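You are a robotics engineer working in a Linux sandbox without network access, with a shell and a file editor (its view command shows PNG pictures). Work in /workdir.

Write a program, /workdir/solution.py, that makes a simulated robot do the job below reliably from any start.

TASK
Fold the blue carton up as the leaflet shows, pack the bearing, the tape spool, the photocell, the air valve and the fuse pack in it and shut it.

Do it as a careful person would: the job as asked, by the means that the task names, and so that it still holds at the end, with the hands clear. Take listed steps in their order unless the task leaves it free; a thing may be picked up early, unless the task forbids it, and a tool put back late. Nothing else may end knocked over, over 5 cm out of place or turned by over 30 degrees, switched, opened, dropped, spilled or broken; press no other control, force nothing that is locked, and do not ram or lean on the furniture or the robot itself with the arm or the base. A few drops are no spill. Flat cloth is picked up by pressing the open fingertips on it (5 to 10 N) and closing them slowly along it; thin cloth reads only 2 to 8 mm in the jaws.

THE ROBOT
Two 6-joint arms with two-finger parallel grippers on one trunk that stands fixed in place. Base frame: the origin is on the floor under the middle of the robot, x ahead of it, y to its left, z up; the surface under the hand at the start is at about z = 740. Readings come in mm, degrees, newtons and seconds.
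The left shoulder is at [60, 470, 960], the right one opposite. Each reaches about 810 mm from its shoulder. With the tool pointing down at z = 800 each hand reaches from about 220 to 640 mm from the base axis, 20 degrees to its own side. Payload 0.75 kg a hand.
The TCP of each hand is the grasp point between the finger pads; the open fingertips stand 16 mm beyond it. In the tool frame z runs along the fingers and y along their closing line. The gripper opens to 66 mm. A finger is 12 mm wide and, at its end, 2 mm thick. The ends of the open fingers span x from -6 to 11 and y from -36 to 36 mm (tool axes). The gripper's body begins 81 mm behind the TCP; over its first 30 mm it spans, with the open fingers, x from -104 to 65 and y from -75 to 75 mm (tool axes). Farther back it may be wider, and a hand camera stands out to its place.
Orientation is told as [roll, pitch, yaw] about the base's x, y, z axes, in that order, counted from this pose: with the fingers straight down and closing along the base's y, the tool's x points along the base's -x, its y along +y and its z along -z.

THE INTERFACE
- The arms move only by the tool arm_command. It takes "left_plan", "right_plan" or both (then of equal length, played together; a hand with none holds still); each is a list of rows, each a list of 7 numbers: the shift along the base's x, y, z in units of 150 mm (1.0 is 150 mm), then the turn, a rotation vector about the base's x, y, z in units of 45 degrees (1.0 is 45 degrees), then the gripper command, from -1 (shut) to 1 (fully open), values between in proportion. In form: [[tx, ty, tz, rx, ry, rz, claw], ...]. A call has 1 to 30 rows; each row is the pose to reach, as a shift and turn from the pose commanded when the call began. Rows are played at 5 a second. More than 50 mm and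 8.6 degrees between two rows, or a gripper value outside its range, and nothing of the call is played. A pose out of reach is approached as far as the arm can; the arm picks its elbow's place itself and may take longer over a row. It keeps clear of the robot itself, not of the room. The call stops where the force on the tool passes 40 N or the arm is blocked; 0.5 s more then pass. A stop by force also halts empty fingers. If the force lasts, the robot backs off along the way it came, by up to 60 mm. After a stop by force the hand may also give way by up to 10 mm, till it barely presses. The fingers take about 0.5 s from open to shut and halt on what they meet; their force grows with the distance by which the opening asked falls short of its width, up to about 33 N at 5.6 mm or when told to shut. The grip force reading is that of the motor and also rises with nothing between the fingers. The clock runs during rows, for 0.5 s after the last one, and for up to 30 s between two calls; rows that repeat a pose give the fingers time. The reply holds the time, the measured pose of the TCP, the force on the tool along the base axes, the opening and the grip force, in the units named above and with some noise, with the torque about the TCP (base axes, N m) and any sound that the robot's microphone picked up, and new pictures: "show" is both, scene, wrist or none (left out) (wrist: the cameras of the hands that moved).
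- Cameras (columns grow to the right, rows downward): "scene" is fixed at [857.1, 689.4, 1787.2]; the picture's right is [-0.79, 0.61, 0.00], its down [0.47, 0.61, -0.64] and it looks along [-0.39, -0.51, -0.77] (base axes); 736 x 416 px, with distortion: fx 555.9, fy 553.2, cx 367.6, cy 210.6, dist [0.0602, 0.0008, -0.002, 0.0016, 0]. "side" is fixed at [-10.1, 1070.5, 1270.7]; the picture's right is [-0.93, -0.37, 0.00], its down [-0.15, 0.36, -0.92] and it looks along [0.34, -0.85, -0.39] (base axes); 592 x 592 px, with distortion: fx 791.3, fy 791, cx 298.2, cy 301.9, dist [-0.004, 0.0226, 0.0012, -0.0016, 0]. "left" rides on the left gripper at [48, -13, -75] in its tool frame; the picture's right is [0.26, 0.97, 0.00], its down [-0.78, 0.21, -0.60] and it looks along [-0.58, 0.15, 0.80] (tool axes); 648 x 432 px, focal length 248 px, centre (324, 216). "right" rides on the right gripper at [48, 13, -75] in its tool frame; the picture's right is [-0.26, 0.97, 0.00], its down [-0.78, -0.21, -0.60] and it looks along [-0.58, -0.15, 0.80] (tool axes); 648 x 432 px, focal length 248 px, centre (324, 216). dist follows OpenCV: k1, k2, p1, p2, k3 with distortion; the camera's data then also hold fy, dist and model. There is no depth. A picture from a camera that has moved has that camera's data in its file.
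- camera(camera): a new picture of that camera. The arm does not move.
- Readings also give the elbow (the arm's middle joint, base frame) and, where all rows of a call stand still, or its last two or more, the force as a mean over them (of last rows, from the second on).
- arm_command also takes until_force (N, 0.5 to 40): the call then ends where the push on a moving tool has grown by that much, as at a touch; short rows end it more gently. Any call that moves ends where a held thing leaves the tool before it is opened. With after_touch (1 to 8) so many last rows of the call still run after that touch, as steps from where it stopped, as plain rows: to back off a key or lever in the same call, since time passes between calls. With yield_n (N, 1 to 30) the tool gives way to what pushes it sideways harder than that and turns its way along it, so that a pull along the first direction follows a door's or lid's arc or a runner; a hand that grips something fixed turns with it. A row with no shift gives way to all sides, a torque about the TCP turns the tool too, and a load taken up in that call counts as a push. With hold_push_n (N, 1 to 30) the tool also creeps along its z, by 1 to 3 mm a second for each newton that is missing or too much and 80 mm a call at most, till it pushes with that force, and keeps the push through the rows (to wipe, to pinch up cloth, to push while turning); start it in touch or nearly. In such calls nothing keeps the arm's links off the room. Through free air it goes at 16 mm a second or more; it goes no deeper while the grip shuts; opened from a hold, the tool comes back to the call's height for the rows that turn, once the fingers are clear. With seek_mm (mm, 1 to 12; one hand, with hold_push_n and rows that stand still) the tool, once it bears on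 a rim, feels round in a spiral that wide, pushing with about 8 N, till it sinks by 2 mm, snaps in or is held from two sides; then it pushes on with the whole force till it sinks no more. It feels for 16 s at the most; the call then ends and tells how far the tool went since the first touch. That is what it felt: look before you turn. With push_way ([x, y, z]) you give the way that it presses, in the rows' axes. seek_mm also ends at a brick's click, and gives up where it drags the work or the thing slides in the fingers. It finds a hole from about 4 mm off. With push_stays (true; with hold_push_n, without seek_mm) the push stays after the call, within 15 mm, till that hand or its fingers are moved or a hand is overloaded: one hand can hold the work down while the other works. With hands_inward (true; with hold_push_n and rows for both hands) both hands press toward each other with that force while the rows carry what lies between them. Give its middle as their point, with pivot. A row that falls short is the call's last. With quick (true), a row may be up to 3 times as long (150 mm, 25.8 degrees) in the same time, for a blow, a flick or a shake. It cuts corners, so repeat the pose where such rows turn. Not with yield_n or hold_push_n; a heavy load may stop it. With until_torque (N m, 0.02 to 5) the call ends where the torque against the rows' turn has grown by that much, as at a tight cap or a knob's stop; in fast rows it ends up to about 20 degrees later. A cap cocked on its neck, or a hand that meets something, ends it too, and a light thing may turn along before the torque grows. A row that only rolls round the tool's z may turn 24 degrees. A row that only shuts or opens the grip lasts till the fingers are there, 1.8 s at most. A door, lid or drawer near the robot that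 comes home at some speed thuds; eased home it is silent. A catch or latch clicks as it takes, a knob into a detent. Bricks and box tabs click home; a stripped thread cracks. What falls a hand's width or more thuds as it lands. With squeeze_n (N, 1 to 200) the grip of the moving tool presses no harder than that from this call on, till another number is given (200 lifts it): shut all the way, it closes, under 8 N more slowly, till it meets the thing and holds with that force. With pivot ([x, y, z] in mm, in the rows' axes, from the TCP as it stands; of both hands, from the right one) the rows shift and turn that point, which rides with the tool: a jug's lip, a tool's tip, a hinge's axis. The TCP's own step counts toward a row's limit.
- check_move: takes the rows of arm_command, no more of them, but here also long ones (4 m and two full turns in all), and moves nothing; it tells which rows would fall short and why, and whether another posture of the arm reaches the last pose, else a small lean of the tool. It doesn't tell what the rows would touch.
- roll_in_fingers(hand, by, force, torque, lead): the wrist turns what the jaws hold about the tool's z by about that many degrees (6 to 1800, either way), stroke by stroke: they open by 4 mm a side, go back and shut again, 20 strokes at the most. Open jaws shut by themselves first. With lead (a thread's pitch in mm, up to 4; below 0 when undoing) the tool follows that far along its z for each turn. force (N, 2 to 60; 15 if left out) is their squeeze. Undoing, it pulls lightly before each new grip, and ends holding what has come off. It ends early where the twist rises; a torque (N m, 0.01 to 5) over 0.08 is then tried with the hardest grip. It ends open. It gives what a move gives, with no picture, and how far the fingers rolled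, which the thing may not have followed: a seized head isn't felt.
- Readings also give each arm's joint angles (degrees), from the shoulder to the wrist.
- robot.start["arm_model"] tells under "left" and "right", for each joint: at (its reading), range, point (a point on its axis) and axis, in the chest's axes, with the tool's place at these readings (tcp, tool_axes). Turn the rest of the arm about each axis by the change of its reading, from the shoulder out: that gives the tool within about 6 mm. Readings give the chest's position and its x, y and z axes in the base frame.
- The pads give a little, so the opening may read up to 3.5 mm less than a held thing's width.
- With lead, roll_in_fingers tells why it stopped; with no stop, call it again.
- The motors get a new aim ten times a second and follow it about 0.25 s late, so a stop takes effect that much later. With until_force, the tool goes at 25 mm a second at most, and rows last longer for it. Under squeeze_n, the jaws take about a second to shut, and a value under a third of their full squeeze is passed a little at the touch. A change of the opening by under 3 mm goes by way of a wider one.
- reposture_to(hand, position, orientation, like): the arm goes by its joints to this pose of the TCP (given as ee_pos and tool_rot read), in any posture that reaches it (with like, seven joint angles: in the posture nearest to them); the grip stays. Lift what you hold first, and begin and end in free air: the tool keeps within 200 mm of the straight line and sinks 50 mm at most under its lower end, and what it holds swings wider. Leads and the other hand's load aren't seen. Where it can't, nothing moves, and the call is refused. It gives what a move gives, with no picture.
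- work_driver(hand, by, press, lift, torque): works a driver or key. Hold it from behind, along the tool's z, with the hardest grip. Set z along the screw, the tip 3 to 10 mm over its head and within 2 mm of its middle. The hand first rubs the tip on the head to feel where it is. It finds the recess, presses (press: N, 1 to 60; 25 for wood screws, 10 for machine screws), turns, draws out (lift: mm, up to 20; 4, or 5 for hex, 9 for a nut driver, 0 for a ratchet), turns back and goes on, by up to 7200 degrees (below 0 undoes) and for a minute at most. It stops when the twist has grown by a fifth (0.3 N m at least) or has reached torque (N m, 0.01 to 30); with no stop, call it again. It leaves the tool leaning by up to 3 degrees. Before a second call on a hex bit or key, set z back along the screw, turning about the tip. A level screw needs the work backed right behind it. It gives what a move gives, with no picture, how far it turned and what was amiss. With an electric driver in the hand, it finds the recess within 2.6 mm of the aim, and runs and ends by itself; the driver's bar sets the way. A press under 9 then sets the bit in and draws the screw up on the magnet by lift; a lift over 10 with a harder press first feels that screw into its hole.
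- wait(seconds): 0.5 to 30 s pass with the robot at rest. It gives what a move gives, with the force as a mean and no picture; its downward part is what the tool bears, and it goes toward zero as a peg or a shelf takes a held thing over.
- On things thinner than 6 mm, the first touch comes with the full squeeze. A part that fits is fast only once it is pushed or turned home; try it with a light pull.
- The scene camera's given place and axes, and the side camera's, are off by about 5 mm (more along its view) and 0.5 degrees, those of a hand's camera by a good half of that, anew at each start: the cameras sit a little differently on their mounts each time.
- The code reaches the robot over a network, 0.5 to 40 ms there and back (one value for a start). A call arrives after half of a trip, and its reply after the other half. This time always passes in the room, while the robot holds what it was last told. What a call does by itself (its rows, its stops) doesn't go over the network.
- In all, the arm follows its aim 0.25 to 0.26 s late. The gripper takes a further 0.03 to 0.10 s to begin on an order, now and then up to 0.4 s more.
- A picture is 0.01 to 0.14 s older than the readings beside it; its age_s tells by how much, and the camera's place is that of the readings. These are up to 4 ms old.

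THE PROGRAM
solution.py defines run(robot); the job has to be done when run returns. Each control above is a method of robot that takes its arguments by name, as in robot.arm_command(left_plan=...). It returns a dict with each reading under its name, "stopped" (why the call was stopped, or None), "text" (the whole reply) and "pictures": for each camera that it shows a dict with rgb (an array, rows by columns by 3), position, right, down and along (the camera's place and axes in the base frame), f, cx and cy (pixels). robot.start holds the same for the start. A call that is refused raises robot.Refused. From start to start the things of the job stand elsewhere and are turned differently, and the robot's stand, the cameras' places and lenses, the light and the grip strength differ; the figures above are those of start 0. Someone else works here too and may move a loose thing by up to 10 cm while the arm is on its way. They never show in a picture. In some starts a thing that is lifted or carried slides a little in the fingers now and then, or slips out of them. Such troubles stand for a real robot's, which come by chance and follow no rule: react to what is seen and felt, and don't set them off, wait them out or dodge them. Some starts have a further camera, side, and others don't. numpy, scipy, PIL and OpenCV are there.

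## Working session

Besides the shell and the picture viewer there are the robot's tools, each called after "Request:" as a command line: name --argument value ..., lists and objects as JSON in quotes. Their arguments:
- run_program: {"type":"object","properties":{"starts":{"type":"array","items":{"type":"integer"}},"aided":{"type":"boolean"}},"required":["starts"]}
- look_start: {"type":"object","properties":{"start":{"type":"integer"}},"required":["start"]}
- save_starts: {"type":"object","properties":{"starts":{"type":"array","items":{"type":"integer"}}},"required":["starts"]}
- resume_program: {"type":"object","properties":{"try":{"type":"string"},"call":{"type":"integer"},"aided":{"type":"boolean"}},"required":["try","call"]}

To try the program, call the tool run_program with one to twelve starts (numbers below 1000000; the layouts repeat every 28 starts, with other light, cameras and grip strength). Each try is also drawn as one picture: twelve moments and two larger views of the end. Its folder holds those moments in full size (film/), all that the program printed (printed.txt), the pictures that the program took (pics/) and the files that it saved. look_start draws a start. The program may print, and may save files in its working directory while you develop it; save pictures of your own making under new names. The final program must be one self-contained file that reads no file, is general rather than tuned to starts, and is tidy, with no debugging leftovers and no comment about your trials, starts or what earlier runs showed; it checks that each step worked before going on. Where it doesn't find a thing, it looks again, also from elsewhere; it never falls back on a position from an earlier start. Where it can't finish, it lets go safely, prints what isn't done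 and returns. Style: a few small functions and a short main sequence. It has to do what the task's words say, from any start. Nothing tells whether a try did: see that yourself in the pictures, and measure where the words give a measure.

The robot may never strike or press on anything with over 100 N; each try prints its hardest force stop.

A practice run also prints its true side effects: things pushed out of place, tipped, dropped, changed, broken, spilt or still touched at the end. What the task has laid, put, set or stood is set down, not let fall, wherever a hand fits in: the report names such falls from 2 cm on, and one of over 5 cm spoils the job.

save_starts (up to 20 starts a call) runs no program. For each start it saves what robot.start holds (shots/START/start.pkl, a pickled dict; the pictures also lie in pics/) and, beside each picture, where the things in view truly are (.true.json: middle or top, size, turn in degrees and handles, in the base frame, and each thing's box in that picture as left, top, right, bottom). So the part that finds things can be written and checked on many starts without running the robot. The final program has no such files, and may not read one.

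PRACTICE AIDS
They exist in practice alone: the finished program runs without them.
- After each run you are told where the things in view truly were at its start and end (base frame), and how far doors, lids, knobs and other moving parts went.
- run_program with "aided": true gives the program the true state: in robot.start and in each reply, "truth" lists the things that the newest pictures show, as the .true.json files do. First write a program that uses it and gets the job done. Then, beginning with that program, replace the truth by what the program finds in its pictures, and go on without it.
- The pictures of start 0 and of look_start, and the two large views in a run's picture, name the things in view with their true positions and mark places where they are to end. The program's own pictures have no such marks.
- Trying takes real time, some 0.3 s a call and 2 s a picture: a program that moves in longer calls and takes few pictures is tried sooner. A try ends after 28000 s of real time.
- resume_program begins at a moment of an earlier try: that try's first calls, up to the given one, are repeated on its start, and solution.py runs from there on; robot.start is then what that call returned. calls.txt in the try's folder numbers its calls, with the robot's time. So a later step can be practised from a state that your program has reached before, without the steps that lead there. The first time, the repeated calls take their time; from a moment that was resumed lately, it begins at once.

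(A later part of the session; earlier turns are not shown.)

```bash
cd /workdir && cat src/a_arm.py src/c_hands.py
```

```text
import contextlib
import copy
import functools
import re

import cv2
import numpy as np
from scipy.ndimage import binary_dilation, binary_opening, map_coordinates, maximum_filter
from scipy.optimize import approx_fprime
from scipy.spatial import KDTree
from scipy.spatial.transform import Rotation

X, Y, Z = np.eye(3)
TABLE = 740.0
OPEN = 66.0
BITE = 14.0
TRIES = 4
SIDES = ("near", X), ("far", -X)
DOWN = np.diag([-1.0, 1.0, -1.0])
TIP = np.array([4.0, 0.0, 16.0])
LINKS = np.array([[0, 0, 0], [59.55, 0, 300], [0, 0, 200], [0, 0, 100], [0, 0, 104.7], [0, 0, 95]])
LIMITS = np.array([[-175, -104, 2, -175, -105, -175], [175, 70, 178, 175, 126, 175]])
STIFFNESS = np.radians([75, 275, 290, 76, 160, 10.4])


class Failed(Exception):
    """A step did not do what it should."""


def unit(v):
    return v / np.linalg.norm(v, axis=-1, keepdims=True)


def turn(degrees):
    """Rotation matrix of a rotation vector."""
    return cv2.Rodrigues(np.radians(degrees))[0]


def turn_of(R):
    return np.degrees(Rotation.from_matrix(R).as_rotvec())


def arc(a, b, degrees):
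    """The direction so many degrees from a toward b."""
    return a * np.cos(np.radians(degrees)) + b * np.sin(np.radians(degrees))


def wrap(degrees):
    return (degrees + 180) % 360 - 180


def tool_axes(lean, facing):
    """Tool axes with the fingers leaning so many degrees toward x and y, and the camera looking that way."""
    z = unit(np.tan(np.radians(lean)) - Z)
    y = unit(np.cross(facing, z))
    return np.stack([np.cross(y, z), y, z], 1)


class Arm:
    """One arm. Moves are queued in true coordinates, with sag, friction and a wanted push fed forward."""

    def __init__(self, name, reply):
        self.name, self.side = name, 1 if name == "left" else -1
        self.shoulder = np.array([60.0, 470.0 * self.side, 960.0])
        self.error, self.fingers = np.zeros(19), None
        self.read(reply)
        self.halt()
        self.sent, self.gap, self.point, self.finger, self.lags = self.reading, OPEN, TIP, 0, []

    def halt(self):
        """Drop what is queued, and go on from where the arm is."""
        self.q, self.way, self.push, self.rows = self.joints, np.zeros(6), 0 * Z, []

    def resume(self, rows):
        """Queue these rows anew, after a stop has set the command to where the arm is."""
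        still = copy.copy(self)
        still.halt()
        self.sent, self.rows = self.chain(self.joints - still.lag())[2:], []
        for row in rows:
            self.add_row(*row)

    def read(self, reply):
        self.joints = np.delete(np.array(reply[self.name + "_joint angles"], float), 2)
        R = Rotation.from_euler("xyz", reply[self.name + "_tool_rot"], degrees=True).as_matrix() @ DOWN
        self.reading = np.array(reply[self.name + "_ee_pos"], float), R
        self.width = reply[self.name + "_gripper_width"]
        self.force = np.linalg.norm(reply[self.name + "_ft_force"])

    def chain(self, q):
        """Joint points, joint axes, TCP and tool axes of the nominal arm."""
        p, R, points, axes = self.shoulder, np.eye(3), [], []
        roll = -self.side * Z
        for angle, axis, link in zip(q, (roll, Y, Y, roll, Y, roll), LINKS):
            points.append(p)
            axes.append(R @ axis)
            R = R @ turn(axis * angle)
            p = p + R @ link
        return np.array(points), np.array(axes), p, R

    def inverse(self, p, R):
        wrist = p - LINKS[4:, 2].sum() * R[:, 2] - self.shoulder
        a, b, d = np.linalg.norm(LINKS[1]), LINKS[2:4, 2].sum(), np.linalg.norm(wrist)
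        if d > a + b - 1:
            raise Failed("out of reach")
        kink = np.arctan2(LINKS[1, 0], LINKS[1, 2])
        q1 = np.arctan2(wrist[1], wrist[0])
        q2 = np.arccos(wrist[2] / d) - np.arccos((a * a + d * d - b * b) / (2 * a * d)) - kink
        q3 = np.pi - np.arccos((a * a + b * b - d * d) / (2 * a * b)) + kink
        M = Rotation.from_euler("ZY", [q1, q2 + q3]).as_matrix().T @ R
        q4, q5, q6 = np.arctan2(M[1, 2], M[0, 2]), np.arccos(min(M[2, 2], 1)), np.arctan2(M[2, 1], -M[2, 0])
        both = np.degrees([[q1, q2, q3, q4, q5, q6], [q1, q2, q3, q4 + np.pi, -q5, q6 + np.pi]])
        return wrap(both * [-self.side, 1, 1, -self.side, 1, -self.side])

    def true_tool(self, q, error):
        """Tool pose with joint offsets, a shifted and tilted mount and longer links."""
        points, _, p, R = self.chain(q + error[:6])
        p = p + unit(points[2] - points[1]) * error[11] + unit(points[4] - points[2]) * error[12]
        tilt = turn([*error[9:11], 0])
        return self.shoulder + error[6:9] + tilt @ (p - self.shoulder), tilt @ R

    def true_view(self, view, error, wobble=np.zeros(6)):
        """A view of this hand's camera, from where that truly is. The wobble shifts and turns the hand further."""
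        (p0, R0), (p, R) = self.chain(view.joints)[2:], self.true_tool(view.joints, error)
        R, view = turn(wobble[3:]) @ R, copy.copy(view)
        view.position = p + wobble[:3] + R @ ((view.position - p0) @ R0 + error[13:16])
        view.axes = R @ turn(error[16:]) @ R0.T @ view.axes
        return view

    def outward(self, place):
        return (place - self.shoulder) * [1, 1, 0]

    def strain(self, place):
        """How far a place lies beyond easy reach, or too near the robot's stand."""
        return max(np.linalg.norm(self.outward(place)) - 590, 320 - place[0])

    def lean_for(self, place):
        """How the fingers must lean to reach a place on the table."""
        out = self.outward(place)
        return unit(out) * np.interp(np.linalg.norm(out), [560, 640, 675, 725], [0, 17, 28, 46])

    def trailing(self, place):
        """Tool axes with which a fingertip slides on the table without digging in."""
        out = self.outward(place)
        return tool_axes(self.lean_for(place) + unit(out) * np.interp(np.linalg.norm(out), [380, 540], [-22, 0]), out)

    def offset(self, gap):
        return self.point + Y * self.finger * gap / 2

    def aim(self):
        """Where the working point is wanted, and the tool's axes."""
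        p, R = self.true_tool(self.q, self.error)
        return p + R @ self.offset(self.gap), R

    def tip(self):
        """Where the working point is."""
        p, R = self.true_tool(self.joints, self.error)
        return p + self.reading[0] - self.chain(self.joints)[2] + R @ self.offset(self.width)

    def solve(self, p, R, gap, near=None):
        """Joint readings that truly put the working point at p."""
        p = p - R @ self.offset(gap)
        p1, R1 = p, R
        for _ in range(3):
            both = self.inverse(p1, R1) - self.error[:6]
            q = both[0 if near is None else np.abs(both - near).sum(1).argmin()]
            p2, R2 = self.true_tool(q, self.error)
            p1, R1 = p1 + p - p2, R @ R2.T @ R1
        if (q < LIMITS[0]).any() or (q > LIMITS[1]).any():
            raise Failed("beyond a joint's range")
        return q

    def loads(self):
        """Per joint, the terms that its lag is made of: offset, weight, friction and friction under weight."""
        points, axes, _, R = self.chain(self.q)
        masses = (points[1] + points[2]) / 2, (points[2] + points[4]) / 2, points[4] + R @ [-12, 0, 100]
        weight = np.zeros(6)
        for mass, n in zip(masses, (2, 3, 6)):
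            weight[:n] += (np.cross(mass - points[:n], -0.00785 * Z) * axes[:n]).sum(1)
        return np.stack([np.ones(6), weight, -self.way, -self.way * abs(weight)], 1)

    def lag(self):
        """How far each joint will rest from its command, by a prior and by the free moves so far."""
        prior = np.array([[0, 0, .11, 0], [.1, .11, .15, .08], [.1, .11, .15, .1],
                          [0, .55, .23, 0], [0, .55, .2, 0], [0, 0, .2, 0]])
        A = np.tile(np.diag((0.12 / np.array([.15, .05, .12, .03])) ** 2), (6, 1, 1))
        b = np.einsum("jab,jb->ja", A, prior)
        for loads, lag in self.lags:
            loads = loads * (abs(loads[:, 2:3]) > 0.95)
            A, b = A + loads[:, :, None] * loads[:, None], b + loads * lag[:, None]
        return (self.loads() * np.linalg.solve(A, b[..., None])[..., 0]).sum(1)

    def queue(self, q, gap, push):
        self.way = np.clip(self.way + (q - self.q) / 0.1, -1, 1)
        self.q, self.gap, self.push = q, gap, push
        points, axes, p, R = self.chain(q)
        torque = np.cross(axes, p + R @ self.offset(gap) - points) @ push / 1000
        self.add_row(*self.chain(q - self.lag() + torque / STIFFNESS)[2:], gap)

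    def add_row(self, p, R, gap):
        p0, R0 = self.rows[-1][:2] if self.rows else self.sent
        spin = turn_of(R @ R0.T)
        n = int(max(np.linalg.norm(p - p0) / 48, np.linalg.norm(spin) / 8.4)) + 1
        self.rows += [(p0 + (p - p0) * k / n, turn(spin * k / n) @ R0, gap) for k in range(1, n + 1)]

    def to(self, p=None, R=None, gap=None, push=None, step=20, rows=1):
        """Queue a straight move; what is left out stays."""
        (p0, R0), gap0, push0 = self.aim(), self.gap, self.push
        p, R, gap, push = (old if new is None else new for old, new in zip((p0, R0, gap0, push0), (p, R, gap, push)))
        spin = turn_of(R @ R0.T)
        n = max(rows, int(max(np.linalg.norm(p - p0) / step, np.linalg.norm(spin) / 7)) + 1)
        for k in np.arange(1, n + 1) / n:
            g = gap0 + (gap - gap0) * k
            self.queue(self.solve(p0 + (p - p0) * k, turn(spin * k) @ R0, g, self.q), g, push0 + (push - push0) * k)

    def by(self, shift, **more):
        self.to(self.aim()[0] + shift, **more)

    def fly(self, p, R, gap, bulge=0 * Z):
        """Queue a move by the joints through free air, bowed out by bulge and easing in at its end."""
        q0, q1 = self.q, self.solve(p, R, gap)
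        p, R = self.true_tool((q0 + q1) / 2, self.error)
        bow = (self.inverse(p + bulge, R)[0] - self.inverse(p, R)[0]) * [1, 1, 1, 0, 0, 0]

        def joints(k):
            return q0 + (q1 - q0) * k + 4 * k * (1 - k) * bow
        poses = [self.chain(joints(k))[2:] for k in np.linspace(0, 1, 9)]
        n = int(8 * max(max(np.linalg.norm(a[0] - b[0]) / 42, np.linalg.norm(turn_of(a[1] @ b[1].T)) / 8)
                        for a, b in zip(poses, poses[1:]))) + 1
        for k in [*range(1, n), n - 0.4, n - 0.1, n]:
            self.queue(joints(k / n), gap, 0 * Z)


class Rig:
    """The robot with its two arms."""

    def __init__(self, robot):
        self.robot, self.lost, self.clicks = robot, True, 0
        self.arms = [Arm(name, robot.start) for name in ("left", "right")]

    def play(self, free=False, show="none", **options):
        """Play what the arms have queued, together. Moves that end in free air teach the joints' lag."""
        moving = [arm for arm in self.arms if arm.rows]
        while queued := {arm: arm.rows for arm in moving if arm.rows}:
            plans, n = {}, min(30, max(map(len, queued.values())))
            for arm in queued:
                rows, arm.rows = (arm.rows + arm.rows[-1:] * n)[:n], arm.rows[n:]
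                p0, R0 = arm.sent
                plans[arm.name + "_plan"] = [np.r_[(p - p0) / 150, turn_of(R @ R0.T) / 45, gap / 33 - 1].tolist()
                                             for p, R, gap in rows]
                arm.sent = rows[-1][:2]
            last = not any(arm.rows for arm in moving)
            reply = self.robot.arm_command(**plans, show=show if last else "none", **options)
            self.clicks += reply["text"].count("click")
            for arm in self.arms:
                arm.read(reply)
            if reply["stopped"] or "out of reach" in reply["text"]:
                why, self.lost = reply["stopped"] or "out of reach", True
                slip = re.search(r"row (\d+).*left the tool", why)
                for arm, rows in queued.items():
                    arm.resume(rows[min(int(slip[1]), len(rows)) - 1:] if slip else [])
                if not slip:
                    raise Failed(why)
        for arm in (arm for arm in moving if free and not arm.push.any()):
            lags = arm.joints - arm.inverse(*arm.sent)
            arm.lags += [(arm.loads(), lag) for lag in lags if np.abs(lag - arm.lag()).max() < 1]
        return reply

    def repose(self, arm, p):
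        """Bring an arm to a pose with the fingers down, at which its command is known exactly."""
        arm.q, arm.push, arm.sent = arm.inverse(p, DOWN)[0], 0 * Z, (p, DOWN)
        arm.read(self.robot.reposture_to(hand=arm.name, position=p.tolist(), orientation=[0, 0, 0],
                                         like=np.insert(arm.q, 2, 0).tolist()))


class Hands(Tracker):
    """Basic moves, given in the carton's frame."""

    def at(self, p):
        return self.origin + self.axes @ p

    def local(self, p):
        return (p - self.origin) @ self.axes

    def tool(self, lean, facing):
        return tool_axes(self.axes @ lean, self.axes @ facing)

    def other(self, arm):
        return self.arms[arm is self.arms[0]]

    def inward(self, arm):
        return Y if arm is self.front else -Y

    def use(self, arm, R, out=0 * Z):
        """Work with the lower corner of the fingertip on the side toward out, or of both."""
        arm.point = TIP + X * np.clip(-40 * R[2, 0], -5.5, 5.5)
        arm.finger = np.sign(R[:, 1] @ self.axes @ out)

    def move(self, arm, p=None, push=None, **more):
        arm.to(None if p is None else self.at(p), push=None if push is None else self.axes @ push, **more)

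    def shove(self, arm, p, push, **more):
        """Move with a push on the card, which the other hand, holding it, meets."""
        self.move(arm, p, push, **more)
        holder = self.other(arm)
        self.move(holder, push=push * [-0.6, -0.6, 0] + holder.push * Z, rows=max(1, len(arm.rows) - len(holder.rows)))

    def rise(self, arm, height=80):
        if arm.push.any():
            arm.to(push=0 * Z)
        arm.by(Z * max(0, TABLE + height - arm.aim()[0][2]), step=25)

    def hover(self, arm, p, R, gap=OPEN, out=0 * Z, bow=1):
        """Fly to p, clear of the parts and the walls, and over the lid if that stands in between."""
        start, R0, top = self.local(arm.aim()[0]), arm.aim()[1], self.carton.top()
        height = np.clip(top[2] + 24, 45, 76)
        self.rise(arm, height)
        self.use(arm, R, out)
        if top[2] > 120 and (start - top)[1] * (p - top)[1] < 0:
            for end in (start, p):
                arm.fly(self.at(top + 60 * np.sign(end - top) * Y + 35 * Z), R, gap)
        bow = min(bow, np.linalg.norm((p - start)[:2]) / 150 + np.linalg.norm(turn_of(R @ R0.T)) / 90)
        arm.fly(self.at(p + Z * max(0, height - p[2])), R, gap, bow * (top[2] < 120) * (50 * arm.side * Y + 40 * Z))
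        self.move(arm, p)

    def park(self, arm):
        inward = self.inward(arm)
        self.hover(arm, 50 * Y - 280 * inward + 130 * Z, self.tool(10 * inward, inward))

    def hold(self, arm, p, lean, facing, force=16):
        """Press the card down with shut fingers."""
        self.hover(arm, p + 45 * Z, self.tool(lean, facing), 0)
        self.play(free=True)
        self.move(arm, p + 12 * Z)
        self.move(arm, p + 4 * Z, rows=2)
        self.move(arm, push=-force * Z, rows=2)
        self.play()

    def touch(self, places):
        """Set fingertips down on the table, and return the heights at which they meet it."""
        for arm, p in places.items():
            self.move(arm, p, step=10)
            self.move(arm, push=-7 * Z, rows=2)
        self.play()
        return {arm: self.local(arm.tip())[2] for arm in places}

    def view(self, arm):
        return View(self.play(free=True, show="wrist"), arm)

    def look(self, *arms, moved=2):
        """Finish the moves queued, and measure the carton with these hands' cameras."""
        for arm in arms:
            if not arm.rows:
                arm.to()
        reply = self.play(free=True, show="wrist")
        views = [View(reply, arm) for arm in arms]
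        self.measure(views)
        if not any([self.fit(view, moved * (view is views[0])) for view in views]):
            raise Failed("the carton is not as it was expected")
```

```bash
cd /workdir && cat src/b_see.py src/b_things.py
```

```text
def grid(*axes):
    return np.stack(np.meshgrid(*axes, indexing="ij"), -1).astype(float)


def along(line, step):
    """Points spaced along a polyline, clear of its corners, and the direction at each."""
    pairs = [(a + unit(b - a) * s, unit(b - a)) for a, b in zip(line, line[1:])
             for s in np.arange(step / 2, np.linalg.norm(b - a) - step / 3, step)]
    return np.array(pairs).transpose(1, 0, 2)


def sample(image, pixels):
    return map_coordinates(image, [pixels[..., 1], pixels[..., 0]], order=1, output=float)


class View:
    """A picture with its camera, and which of its pixels are carton blue, and which table or cut card."""

    def __init__(self, reply, arm=None):
        picture = reply["pictures"][arm.name if arm else "scene"]
        self.arm, self.joints = arm, arm and arm.joints
        self.position = np.array(picture["position"], float)
        self.axes = np.array([picture[key] for key in ("right", "down", "along")], float).T
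        self.lens = np.array([[picture["f"], 0, picture["cx"]], [0, picture.get("fy", picture["f"]), picture["cy"]], Z])
        rgb = cv2.undistort(picture["rgb"], self.lens, np.array(picture.get("dist", np.zeros(5)), float))
        self.rgb = cv2.GaussianBlur(rgb.astype(np.float32), (0, 0), 0.7) + 8
        red, _, blue = self.rgb.transpose(2, 0, 1)
        self.tint, self.blue, self.warm = blue - red, blue > 1.45 * red, (red > 1.1 * blue) & (red > 85)

    def shades(self):
        """The colours as shares of the table's colour, with the carton and the hand's own fingers painted out."""
        table = np.median(self.rgb[self.warm], 0) if self.warm.any() else 160
        hidden = binary_opening(self.blue, iterations=2) | (self.arm.fingers if self.arm else False)
        return np.where(binary_dilation(hidden, iterations=4)[..., None], 0.85, self.rgb / table).astype(np.float32)

    def true(self):
        return self.arm.true_view(self, self.arm.error)

    def project(self, points):
        p = (points - self.position) @ self.axes @ self.lens.T
        return p[..., :2] / np.maximum(p[..., 2:], 1e-3)

    def rays(self, pixels):
        return np.insert(pixels, 2, 1, -1) @ np.linalg.inv(self.lens).T @ self.axes.T

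    def lift(self, pixels, height):
        """The points, so high above the table, that these pixels show."""
        rays = self.rays(pixels)
        return self.position + rays * (TABLE + height - self.position[2]) / np.minimum(rays[..., 2:], -1e-3)

    def normals(self, points, tangents):
        return unit(self.project(points + tangents) - self.project(points)) @ [[0, -1], [1, 0]]

    def blue_ends(self, pixels, normals, reach):
        """How far along each normal the blue ends, and whether it does."""
        steps = np.arange(-reach - 2, reach + 3)
        line = pixels[:, None] + steps[:, None] * normals[:, None]
        tint, blue, warm = (sample(image, line) for image in (self.tint, self.blue, self.warm))
        steps, drop = steps[2:-2], np.maximum(tint[:, 1:-3] - tint[:, 3:-1], 0.01)
        score = drop * (blue[:, :-4] > 0.5) * (warm[:, 4:] > 0.5) / (1 + 2 * abs(steps) / reach)
        drop = drop ** 2 * (abs(steps - steps[score.argmax(1), None]) <= 2)
        return drop @ steps / drop.sum(1), score.max(1) > 0


def camera_shift(view, brightest):
    """How far the hand's camera sits from its given place, by the outline of the open fingers."""
    p, R = view.arm.chain(view.joints)[2:]
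    light = np.log(np.clip(brightest, 60, 130))
    finger = np.array([[-4.9, 33, -4], [-1.2, 33, 16.3], [8.4, 33, 16.3], [8.4, 34.9, 16.3], [13.2, 41.8, -4]])
    points, tangents = np.hstack([along(finger, 2), along(finger[::-1] * [1, -1, 1], 2)]) @ R.T
    across, best = view.normals(p + points, tangents), 0 * Z
    for step, width in ((1.2, 2.5), (0.2, 1)):
        def contrast(shifts):
            pixels = view.project(p + points - (shifts @ R.T)[:, None])
            return (sample(light, pixels + width * across) - sample(light, pixels - width * across)).sum(1)
        best = best_of(contrast, best + step * grid(*[range(-9, 10)] * 3))
    return best


def blank():
    """The carton's panels: name, parent and outline in the flat blank. An outline begins and ends on its crease."""
    middle = [("base", "base", [[96.5, -81.6], [96.5, 81.6]]),
              ("front wall", "base", [[96.5, -81.6], [96.5, -129.6]]),
              ("wall top", "front wall", [[94.5, -129.6], [93.9, -136.3]]),
              ("inner wall", "wall top", [[93.9, -136.3], [91.1, -182.7], [71.6, -182.7], [69.1, -185.7],
                                          [38.5, -185.7], [36.1, -182.7]]),
              ("back wall", "base", [[96.5, 81.6], [96.5, 129.7]]),
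              ("lid", "back wall", [[92, 129.7], [92, 282.9]]),
              ("flap", "lid", [[86.8, 282.9], [74.9, 322.4]])]
    panels = [(name, parent, half + [[-x, y] for x, y in half[::-1]]) for name, parent, half in middle]
    for where, sign in (("near", 1), ("far", -1)):
        panels += [(f"{where} {name}", parent, np.array(outline) * [sign, 1]) for name, parent, outline in (
            ("side", "base", [[96.5, -78.3], [144.7, -78.3], [144.7, 78.3], [96.5, 78.3]]),
            ("front ear", where + " side", [[100, -78.3], [100, -138], [133, -138], [142.8, -118], [142.8, -78.3]]),
            ("back ear", where + " side", [[100, 78.3], [100, 135], [132.3, 135], [142.5, 115], [142.5, 78.3]]),
            ("wing", "lid", [[92, 136.7], [105.5, 142.2], [118, 156], [131.4, 180.6], [131.4, 261], [92, 276.5]]))]
    return [(name, parent, np.insert(np.array(outline, float), 2, 1.5, 1)) for name, parent, outline in panels]


class Carton:
    """The carton's shape in its own frame, and the edges that a camera sees of it."""

    def __init__(self):
        self.names, parents, self.outlines = zip(*blank())
        self.parents, self.angles = [self.names.index(name) for name in parents], np.zeros(len(parents))
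        self.labels, self.hinges, rims = np.full((700, 700), -1, np.int16), [], []
        for i, outline in enumerate(self.outlines):
            cv2.fillPoly(self.labels, [np.round(outline[:, :2] + 350).astype(np.int32)], i)
            axis = unit(outline[0] - outline[-1])
            sense = np.sign(np.cross(axis, outline.mean(0) - outline[0])[2])
            self.hinges.append(axis * sense)
            points, tangents = along(np.vstack([outline, outline[:1]]), 4)
            rims.append((np.full(len(points), i), points, tangents * sense))
        self.owner, self.points, self.tangents = map(np.concatenate, zip(*rims))
        self.cut = self.panel_at(self.points + 2 * np.cross(self.tangents, Z)) < 0

    def __getitem__(self, name):
        return self.angles[self.names.index(name)]

    def __setitem__(self, name, angle):
        self.angles[self.names.index(name)] = angle

    def panel_at(self, points):
        column, row = np.clip(np.round(points[..., :2] + 350), 0, 699).astype(int).T
        return self.labels[row, column].T

    def family(self, names):
        """Which panels are these or hang on them, apart from the ears, which bend easily."""
        family = np.isin(self.names, names)
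        for i, parent in enumerate(self.parents):
            family[i] |= family[parent] and not self.names[i].endswith(" ear")
        return family

    def frames(self, angles):
        R, t = np.tile(np.eye(3), (len(angles), 1, 1)), np.zeros((len(angles), 3))
        for i, (parent, outline) in enumerate(zip(self.parents[1:], self.outlines[1:]), 1):
            R[i] = R[parent] @ turn(self.hinges[i] * angles[i])
            t[i] = t[parent] + (R[parent] - R[i]) @ outline[0]
        return R, t

    def bent(self, points, owner, angles):
        R, t = self.frames(angles)
        return np.einsum("nab,nb->na", R[owner], points) + t[owner]

    def top(self):
        points = self.bent(self.points, self.owner, self.angles)
        return points[points[:, 2].argmax()] * [0, 1, 1]

    def hits(self, eye, rays):
        """For each panel and ray, at what multiple of the ray they meet."""
        depths = []
        for i, (R, t) in enumerate(zip(*self.frames(self.angles))):
            start, ways = (eye - t) @ R, rays @ R
            depth = (1.5 - start[2]) / (ways[:, 2] + 1e-9)
            depths.append(np.where((depth > 0) & (self.panel_at(start + depth[:, None] * ways) == i), depth, np.inf))
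        return np.array(depths)

    def edges(self, view, chosen=slice(None)):
        """Where the blue should end in a view: points of the flat blank, their panels, pixels and outward normals."""
        owner = self.owner[chosen]
        R, t = (frame[owner] for frame in self.frames(self.angles))
        eye = np.einsum("na,nab->nb", view.position - t, R) - self.points[chosen]
        flat = self.points[chosen] + 1.5 * np.sign(eye) * Z
        points = self.bent(flat, owner, self.angles)
        pixels = view.project(points)
        normals = view.normals(points, np.einsum("nab,nb->na", R, self.tangents[chosen]))
        normals *= -np.sign(eye[:, 2:] * np.linalg.det(view.axes))
        cut = self.cut[chosen] & ((unit(eye) * np.cross(self.tangents[chosen], Z)).sum(1) > 0.3)
        free = np.isinf(self.hits(view.position, view.rays(pixels + 4 * normals)).min(0))
        seen = (cut | free) & (self.hits(view.position, points - view.position).min(0) > 0.98)
        return flat[seen], owner[seen], pixels[seen], normals[seen]

    def agreement(self, view, chosen=slice(None)):
        """How many points of the edges the picture bears out, less those that it contradicts."""
        _, _, pixels, normals = self.edges(view, chosen)
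        off, found = view.blue_ends(pixels, normals, 8)
        line = pixels[:, None] + np.arange(-8, 9)[:, None] * normals[:, None]
        plain = np.maximum(sample(view.blue, line).min(1), sample(view.warm, line).min(1))
        return (found / (1 + (off / 6) ** 2) - plain).sum()

    def measure(self, views, ranges):
        """Set the creases named to those of their angles that agree best with the views."""
        chosen = self.family(list(ranges))[self.owner]
        creases = [self.names.index(name) for name in ranges]
        before, trials, scores = self.angles[creases], grid(*ranges.values()).reshape(-1, len(ranges)), []
        for trial in trials:
            self.angles[creases] = trial
            sunk = max(0, -4 - self.bent(self.points, self.owner, self.angles)[chosen, 2].min())
            scores.append(sum(self.agreement(view, chosen) for view in views) - abs(trial - before).sum() / 50 - 3 * sunk)
        self.angles[creases] = trials[np.argmax(scores)]


def posed(points, poses):
    """The points of a thing on the table, for each of its poses (x, y, yaw)."""
    flat = (points[:, 0] + 1j * points[:, 1]) * np.exp(1j * np.radians(poses[:, 2:])) + poses[:, :1] + 1j * poses[:, 1:2]
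    return np.stack([flat.real, flat.imag, 0 * flat.real + TABLE + points[:, 2]], -1)


def best_of(score, trials):
    trials = trials.reshape(-1, 3)
    return trials[np.concatenate([score(part) for part in np.array_split(trials, len(trials) // 3000 + 1)]).argmax()]


def find_carton(carton, views):
    """The pose at which the carton, folded as it is, has the most blue inside its cut edges and table outside."""
    rim = np.flatnonzero(carton.cut)[::5]
    points = np.vstack([carton.bent(carton.points[rim] + out * np.cross(carton.tangents[rim], Z), carton.owner[rim],
                                    carton.angles) for out in (-12, 12)])

    def score(poses):
        blue = sum(sample(view.blue - 1.0 * view.warm, view.project(posed(points, poses))) for view in views)
        return blue @ np.repeat([1, -1], len(rim))
    rough = [best_of(score, grid(range(270, 560, 16), range(-290, 300, 16), range(yaw - 84, yaw + 85, 8))) for yaw in (0, 180)]
    fine = np.array([best_of(score, pose + grid(range(-16, 17, 4), range(-20, 21, 4), range(-6, 7, 2))) for pose in rough])
    carton.dbg = score(fine), len(points)  # dev
    return best_of(score, fine)


def carton_frame(pose):
    """Origin and axes of the carton's frame: X toward the robot, Y toward the lid, Z up from the table."""
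    R = turn(Z * pose[2])
    return np.array([*pose[:2], TABLE]), R * [-np.sign(R[0, 0]), 1, 1]


class Tracker(Rig):
    """Keeps one estimate of the arms' errors and the carton's pose and creases, corrected by each picture."""

    def __init__(self, robot):
        super().__init__(robot)
        self.carton, self.watched = Carton(), []
        arm = [1, 1, 1, 2.5, 2.5, 2.5, 5, 5, 3, .5, .5, 2, 2, .5, .4, .8, .3, .3, .3]
        self.doubt = np.diag(np.r_[arm, arm, np.full(18, 0.05)] ** 2)
        self.place([400, 0, 180])

    def place(self, pose, wobble=0 * Z):
        self.pose = np.array(pose, float)
        origin, self.axes = carton_frame(self.pose)
        self.origin = origin - wobble
        self.front, self.back = self.arms if self.axes[1, 1] < 0 else self.arms[::-1]

    def state(self):
        return np.r_[self.arms[0].error, self.arms[1].error, self.pose, self.carton.angles, np.zeros(6)]

    def placed(self, view, state):
        """A hand's view in the carton's frame."""
        origin, axes = carton_frame(state[38:41])
        view = view.arm.true_view(view, state[19 * self.arms.index(view.arm):][:19], state[56:])
        view.position, view.axes = (view.position - origin) @ axes, axes.T @ view.axes
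        return view

    def measure(self, views):
        for ranges in self.watched:
            self.carton.measure([self.placed(view, self.state()) for view in views], ranges)

    def fit(self, view, moved):
        """Fit the estimate to a view, if that shows the carton, which may have moved so far."""
        carton, x, x0 = copy.copy(self.carton), self.state(), self.state()
        creases = 6 * np.isin(carton.names, sum(map(list, self.watched), [])) + (abs(carton.angles) > 5)
        doubt = np.diag(np.r_[np.zeros(38), moved, moved, moved / 3, creases, [0.8] * 3, [0.2] * 3] ** 2)
        doubt[:56, :56] += self.doubt
        prior = np.linalg.inv(doubt)
        for reach in (40, 30, 20, 14, 9, 6, 4, 4)[0 if doubt.diagonal()[[4, 23, 40]].max() > 2 else 2:]:
            flat, owner, pixels, normals = carton.edges(self.placed(view, x))
            off, found = view.blue_ends(pixels, normals, reach)
            if found.sum() < 15:
                self.stats = int(found.sum()), 0, x[56:]  # dev
                return False
            J = approx_fprime(x, lambda x: (self.placed(view, x).project(carton.bent(flat, owner, x[41:56]))
                                            * normals).sum(1), 1e-4)
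            weighed = J.T * found / (1 + (4 * off / reach) ** 2) / (0.7 + reach / 4) ** 2
            x = x + np.linalg.solve(prior + weighed @ J, weighed @ off - prior @ (x - x0))
            carton.angles = x[41:56]
        self.stats = int(found.sum()), round(carton.agreement(self.placed(view, x))), x[56:]  # dev
        if carton.agreement(self.placed(view, x)) < 0.5 * found.sum():
            return False
        self.arms[0].error, self.arms[1].error, self.carton.angles = x[:19], x[19:38], x[41:56]
        self.doubt = np.linalg.inv(prior + weighed @ J)[:56, :56]
        self.place(x[38:41], x[56:59])
        return True


def hues(shades):
    """Colours on a scale on which hue counts for more than brightness, and glare not at all."""
    light = np.log(shades)
    grey = light.mean(2, keepdims=True)
    return cv2.GaussianBlur((3 * (light - grey) + 0.4 * np.minimum(grey, 0)).astype(np.float32), (0, 0), 0.6)


def likeness(image, stencil):
    """At each place, the mean of how well the pattern and how well the colours match."""
    misfit = cv2.matchTemplate(image, stencil, cv2.TM_SQDIFF) / (stencil ** 2).sum()
    return (cv2.matchTemplate(image, stencil, cv2.TM_CCOEFF_NORMED) + 1 - misfit) / 2


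class Part:
    """A part to pack. Its top is told by patches: x, radius or half sizes, and colour in percent of the table's."""

    def __init__(self, name, size, slot, *patches):
        self.name, self.slot, self.patches = name, np.array(slot, float), patches
        self.length, self.width, self.height = size
        self.round, self.place, self.yaw, self.packed = self.length == self.width, None, 0, False

    def where(self):
        if self.place is None:
            raise Failed(f"the {self.name} is not to be seen")
        return self.place

    def stencil(self, yaw, step, n):
        x, y = np.moveaxis(grid(*[range(-n * step - step // 2, n * step + step // 2 + 1)] * 2) @ turn(Z * yaw)[:2, :2], 2, 0)
        colours = np.full((*x.shape, 3), 85.0)
        for middle, half, colour in self.patches:
            if np.isscalar(half):
                colours[np.hypot(x - middle, y) < half] = colour
            else:
                colours[(abs(x - middle) < half[0]) & (abs(y) < half[1])] = colour
        return hues(cv2.resize(colours / 100, (2 * n + 1,) * 2, interpolation=cv2.INTER_AREA))

    def scores(self, view, middle, half, step, yaws):
        """A grid of places about the middle, and how like the part the view is at each place and yaw."""
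        n = int((self.length / 2 + 9) / step)
        places = grid(*(m + step * np.arange(-h // step - n, h // step + n) for m, h in zip(middle, half)), [TABLE])[:, :, 0]
        pixels = view.project(places + self.height * Z).astype(np.float32)
        top = hues(cv2.remap(view.shades, pixels, None, cv2.INTER_LINEAR, borderValue=(0.85, 0.85, 0.85)))
        scores = np.dstack([likeness(top, self.stencil(yaw, step, n)) for yaw in (yaws[:1] if self.round else yaws)])
        return places[n:-n, n:-n], scores * (0.6 + 0.4 * unit(view.position - places[n:-n, n:-n])[..., 2:])

    def find(self, views, others, middle, half=(140, 140)):
        """Note the place and yaw, away from the other parts, at which the best few views agree on the part."""
        places, scores = zip(*(self.scores(view, middle, half, 3, range(0, 360, 20)) for view in views))
        near = np.array([maximum_filter(score.max(2), 7) + score.max(2) / 100 for score in scores])
        support = np.sort(near, 0)[-3:].mean(0)
        for other in others:
            if other is not self and other.place is not None:
                support[np.linalg.norm(places[0] - other.place, axis=2) < 30] = 0
        i, j = np.unravel_index(support.argmax(), support.shape)
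        best = near[:, i, j].argmax()
        yaw = 20 * maximum_filter(scores[best], (7, 7, 1))[i, j].argmax()
        places, scores = self.scores(views[best], places[0][i, j], (15, 15), 1, range(yaw - 16, yaw + 17, 2))
        self.dbg = support, near[:, i, j]  # dev
        i, j, k = np.unravel_index(scores.argmax(), scores.shape)
        self.score = scores.max()  # dev
        self.place, self.yaw = places[i, j] if scores.max() > 0.45 else None, yaw - 16 + 2 * k
        return self.place is not None


def parts():
    steel, black, port = (72, 76, 88), (33, 35, 42), (54, 49, 40)
    return [Part("tape spool", (54, 54, 18), (-59, -23, 14), (0, 27, (100, 36, 38)), (0, 12, (48, 40, 42))),
            Part("photocell", (72, 32, 19), (54, -27, 90),
                 (30, (6, 4), steel), (0, (24, 16), (118, 105, 32)), (0, (17, 7), (60, 61, 50))),
            Part("fuse pack", (60, 40, 19), (44, 38, 0), (0, (31, 20), (38, 70, 51))),
            Part("bearing", (47, 47, 18), (-2, -27, 0),
                 (0, 23.5, steel), (0, 18.5, (38, 42, 51)), (0, 13, steel), (0, 9, (28, 28, 28))),
            Part("air valve", (78, 26, 21), (-38, 38, 0),
                 (-14, (25, 13), (92, 97, 113)), (25, (14, 13), black), (-26, 6, port), (-4, 6, port))]
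```

```bash
cd /workdir && cat src/d_pack.py; cat dev/aided.py; cat dev/i3.py dev/i4.py mk.sh; cat tools/fw.py
```

```text
class Packer(Hands):
    """Finds the things, and moves the parts."""

    def __init__(self, robot):
        super().__init__(robot)
        self.parts, self.surveys = parts(), 0

    def look_round(self):
        """Views of the table from several places of both hands, and from other places the next time."""
        views, extra, shift = [], self.carton.top()[2] / 2, np.array([[0, 0, 0], [20, 50, 0], [-10, 20, 20]])[self.surveys % 3]
        self.surveys += 1
        for arm in self.arms:
            self.repose(arm, np.array([390, 220 * arm.side, TABLE + 260]))
        for p, lean, facing in (([400, 230, 250], 0 * X, X), ([500, 290, 230], 12 * X, X),
                                ([370, 290, 230], -18 * X, X), ([420, 200, 170 + extra], -8 * X - 20 * Y, -Y),
                                ([350, 150, 160 + extra], 10 * X + 10 * Y, X - Y)):
            for arm in self.arms:
                mirror = np.array([1, arm.side, 1])
                self.use(arm, DOWN)
                arm.fly((p + shift) * mirror + TABLE * Z, tool_axes(lean * mirror, facing * mirror), OPEN)
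                arm.to()
            reply = self.play(free=True, show="wrist")
            views += [View(reply, arm) for arm in self.arms]
        return views

    def survey(self):
        """Find the carton and the parts afresh."""
        views = self.look_round()
        scene = View(self.robot.camera(camera="scene"))
        for i, arm in enumerate(self.arms):
            if arm.fingers is None:
                brightest = np.max([np.where(view.blue, 160, view.rgb.max(2)) for view in views[i::2]], 0)
                arm.fingers, arm.error[13:16] = brightest < 0.55 * np.percentile(brightest, 80), camera_shift(views[i], brightest)
        self.place(find_carton(self.carton, [scene] + [view.true() for view in views[4:8]]))
        self.doubt[38:41, 38:41] += np.diag([15, 15, 3]) ** 2
        self.measure(views)
        if sum(self.fit(view, 0) for view in views) < 3:
            raise Failed("the carton is not to be seen")
        views, known = [scene] + [view.true() for view in views], [part for part in self.parts if part.packed]
        for part in self.parts:
            if not part.packed and part.find(views, known, (480, 0), (300, 620)):
                known.append(part)
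        self.lost = False

    def let_go(self):
        """Set down what a hand still holds, and lift both hands clear."""
        for arm in self.arms:
            arm.halt()
        for arm in self.arms:
            with contextlib.suppress(Failed, self.robot.Refused):
                if arm.gap == 0 and 15 < arm.width < OPEN - 3:
                    arm.by(Z * (TABLE + 4 - arm.aim()[0][2]))
                    self.play(until_force=12)
            with contextlib.suppress(Failed, self.robot.Refused):
                arm.to(gap=min(OPEN, arm.width + 10), rows=2)
                arm.by(15 * Z, gap=OPEN, rows=3)
                self.rise(arm, 120)
                self.play()
            arm.halt()

    def arm_for(self, part):
        return self.arms[int(part.where()[1] < 0)]

    def spot(self, part):
        """Bring a hand over the part, wherever that lies by now, and return that arm."""
        for _ in range(4):
            arm, place = self.arm_for(part), part.place
            facing = unit(arm.outward(place))
            if not part.round:
                facing = arc(X, Y, part.yaw) * np.sign(arc(X, Y, part.yaw) @ facing)
            R = tool_axes(arm.lean_for(place), facing)
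            self.hover(arm, self.local(place - 70 * R[:, 2]), R)
            if not part.find([self.view(arm).true()], self.parts, place):
                break
            askew = 0 if part.round else abs(np.cross(facing, arc(X, Y, part.yaw))[2])
            if np.linalg.norm(part.place - place) < 8 and askew < 0.08:
                return arm
        raise Failed(f"the {part.name} is not to be seen")

    def pick(self, arm, part, R):
        gap = min(OPEN, part.width + 18)
        low = 3.5 + abs(R[2, 1]) * gap / 2
        self.use(arm, R)
        arm.to(part.place + (low + 24) * Z, R, gap)
        arm.to(part.place + low * Z, step=10)
        arm.to()
        arm.to(gap=0, rows=3)
        self.play()
        self.check_grip(arm, part)
        return low

    def check_grip(self, arm, part):
        if arm.width < 12:
            raise Failed(f"the {part.name} is not in the fingers")

    def put(self, arm, part, p, R):
        """Set the part down at p, and draw the open hand back."""
        self.move(arm, p + 45 * Z)
        self.play()
        p = p + (arm.aim()[0] - arm.tip()) * [1, 1, 0] @ self.axes
        self.move(arm, p + 12 * Z)
        self.move(arm, p, rows=2)
        self.play()
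        self.check_grip(arm, part)
        arm.to(gap=min(OPEN, arm.width + 8))
        arm.to(rows=2)
        arm.to(self.at(p) - 75 * R[:, 2], step=15)
        arm.to(gap=OPEN, rows=2)
        return self.view(arm).true()

    def work_pose(self, forward=0):
        """Where both hands reach the carton, or so much toward its front from there."""
        return np.array([398, self.front.side * (10 + forward), 180 * round(self.pose[2] / 180)])

    def room(self, places):
        """How far places are from the blank on its way to the work pose, and from the fingers that work there."""
        card = np.insert(np.argwhere(self.carton.labels.T >= 0)[::50] - 350, 2, 0, 1)
        way = posed(card, np.linspace(self.pose, self.work_pose(), 6))
        return np.min([KDTree(points).query(places)[0] - 5 * i for i, points in enumerate(way)], 0)

    def set_aside(self, arm, part):
        """Move the part under this hand to the nearest free place that is easy to reach."""
        places = grid(range(330, 510, 15), arm.side * np.arange(250, 480, 15), [TABLE]).reshape(-1, 3)
        cost = np.linalg.norm(places - part.place, axis=1) + 2000 * (self.room(places) < part.length / 2 + 15)
        for other in self.parts:
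            if other is not part:
                cost += 20 * np.maximum(0, 100 - np.linalg.norm(places - other.where(), axis=1))
        low = self.pick(arm, part, arm.aim()[1])
        swing = turn(-1.5 * arm.side * np.linalg.norm(arm.lean_for(part.place)) * Z)
        p, R = self.local(places[cost.argmin()] + low * Z), swing @ arm.aim()[1]
        self.hover(arm, p + 45 * Z, R, 0, bow=0)
        if not part.find([self.put(arm, part, p, R)], self.parts, self.at(p)):
            raise Failed(f"the {part.name} is not where it was put")

    def clear_room(self):
        for part in sorted(self.parts, key=lambda part: -self.room(part.where())):
            if self.room(part.place) < part.length / 2:
                self.set_aside(self.spot(part), part)

    def pack(self, part):
        self.park(self.other(self.arm_for(part)))
        arm = self.spot(part)
        if np.linalg.norm(arm.outward(part.place)) > 590:
            self.set_aside(arm, part)
            arm = self.spot(part)
        x, y, yaw = part.slot
        p, facing = np.array([x, 4 + y * self.front.side, 6.5]), unit(-arm.aim()[1][:, 0] * [1, 1, 0])
        lean = np.interp(np.linalg.norm(arm.outward(self.at(p))), [560, 600, 655], [0, 16, 30])
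        sense = 1 if np.linalg.norm(arm.outward(part.place)) > 440 else -1
        self.pick(arm, part, tool_axes(sense * lean * facing, facing))
        facing = arc(-X, self.inward(arm), yaw)
        R = self.tool(lean * facing, sense * facing)
        self.hover(arm, p + 68 * Z, R, 0, bow=0)
        self.look(self.other(arm), arm, moved=6)
        self.check_grip(arm, part)
        view = self.put(arm, part, p, R)
        if sample(view.blue, view.project(self.at(p) + grid(range(-12, 13, 3), range(-12, 13, 3), [15]))).mean() > 0.8:
            raise Failed(f"the {part.name} is not in the carton")
        part.place, part.packed = self.at(p * [1, 1, 0]), True

I = lambda v: ','.join(f'{x:.0f}' for x in v)
short = lambda n: ''.join(w[0] for w in n.split())
def tname(n): return 'blue carton '+n.replace('wing','lid wing').replace('flap','lid flap')
class DevJob(Job):
    step = 0
    def peek(s): s.play(show='none' if s.robot.mock else 'wrist')
    def true_angle(s, n):
        a, b = ('right', 'left') if s.front.side > 0 else ('left', 'right')
        return s.robot.T.get(tname(n.replace('near', a).replace('far', b)), {}).get('now', np.nan)
    def fit(s, view, moved):
        if s.robot.mock: return True
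        ok = super().fit(view, moved); t = s.robot.T.get('blue carton')
        e = I(np.r_[s.pose[:2]-t['centre'][:2], wrap(s.pose[2]-t['yaw'])]) if t else ''
        print(s.robot.n, 'FIT' if moved else 'fit', view.arm.name[0], 'ok' if ok else 'BAD', s.stats[:2], 'pose', I(s.pose), 'err', e, 'wob', I(s.stats[2][:3]), *(f'{short(n)} {s.carton[n]:.0f}/{s.true_angle(n):.0f}' for r in s.watched for n in r))
        return ok
_find = Part.find
def mockup(job):
    g = run.__globals__; T = job.robot.T
    class V:
        def __init__(s, r, arm=None): s.arm = arm
        def true(s): return s
        blue = np.zeros((9, 9)); rgb = np.ones((9, 9, 3))
        def project(s, p): return p[..., :2]
    def find(p, *a):
        if p.place is None: p.place, p.yaw = np.r_[T[p.name]['centre'][:2], TABLE], T[p.name]['yaw']
        elif (f := sys._getframe(1)).f_code.co_name == 'set_aside': p.place = np.r_[job.at(f.f_locals['p'])[:2], TABLE]
        return True
    def measure(s, views):
        for n in s.watched[0] if s.watched else ():
            if 'ear' not in n and s.carton[n] < 14: s.carton[n] += 7 if len(s.watched[0]) < 3 else 3
    import geo; x, y, a = geo.flatpose(T); a = np.degrees(a)
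    g.update(View=V, camera_shift=lambda *a: 0*Z, find_carton=lambda *k: np.array([x, y, (a+90) % 360-90])); Part.find = find; Tracker.measure = measure
    def boom(s, why): raise SystemExit('FAILED '+str([(f.name,f.lineno) for f in traceback.extract_stack() if 'solution' in f.filename][4:-1])+why)
    Failed.__init__ = boom
def logfind(job):
    def find(p, *a):
        ok = _find(p, *a); t = job.robot.T.get(p.name)
        print(job.robot.n, 'FIND', p.name, ok, f'{p.score:.2f}', *((I(p.place[:2]), *(('err', I((p.place-t['centre'])[:2]), 'yaw', I([wrap(2*(p.yaw-t['yaw']))/2*(not p.round)]), 'z', t['foot_top_z'], t['tilt']) if t else ())) if ok else ()))
        return ok
    Part.find = find
def go(j, last=99, first=None):
    (mockup if j.robot.mock else logfind)(j)
    for j.step, (name, step) in list(enumerate(j.steps()))[j.step if first is None else first:last+1]:
        print(j.robot.n, 'STEP', j.step, name, j.robot.last['clock'])
        if not attempt(j, name, step): return print('GAVE UP')
    print('DONE')
TRIES = 1
def main(j): go(j, 5)
def main(j):
    if j.robot.mock: mockup(j)
    j.roll_wall(j.front); j.latch_wall(); j.look_from_front()
cd /workdir; if [ -n "$2" ]; then python3 tools/st.py $2 $3 > dev/state.py; echo "RESUME = 1" >> dev/state.py; else echo "RESUME = 0" > dev/state.py; fi
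cat src/*.py dev/aided.py dev/state.py dev/$1.py dev/harness.py > solution.py; python3 tools/mock.py ${S:-3} 2>&1 | grep -v '\^^\|^Trace' | tail -14 | cut -c1-170
import pickle,glob,sys,numpy as np
for a in sys.argv[1:]:
    run,lo,hi=(a.split(':')+[0,999])[:3] if ':' not in a else a.split(':');T={};print(run)
    for e in pickle.load(open(glob.glob(f'/workdir/runs/{run}*/log.pkl')[0],'rb')):
        for t in e['r'].get('truth',[]) or []: T[t['name'][12:]]=t.get('now')
        if e['r']['pictures'] and int(lo)<=e['n']<=int(hi):
            f,w,i=(T[k] for k in ('front wall','wall top','inner wall'));A=np.radians(np.cumsum([f,w,i]));Lg=np.array([48,6.7,49.4])
            print(e['n'],*(T.get(n) for n in ('front wall','wall top','inner wall','right side','left side','right front ear','left front ear')),'foot %.2f %.2f'%(-81.6-Lg@np.cos(A),1.5+Lg@np.sin(A)))
```

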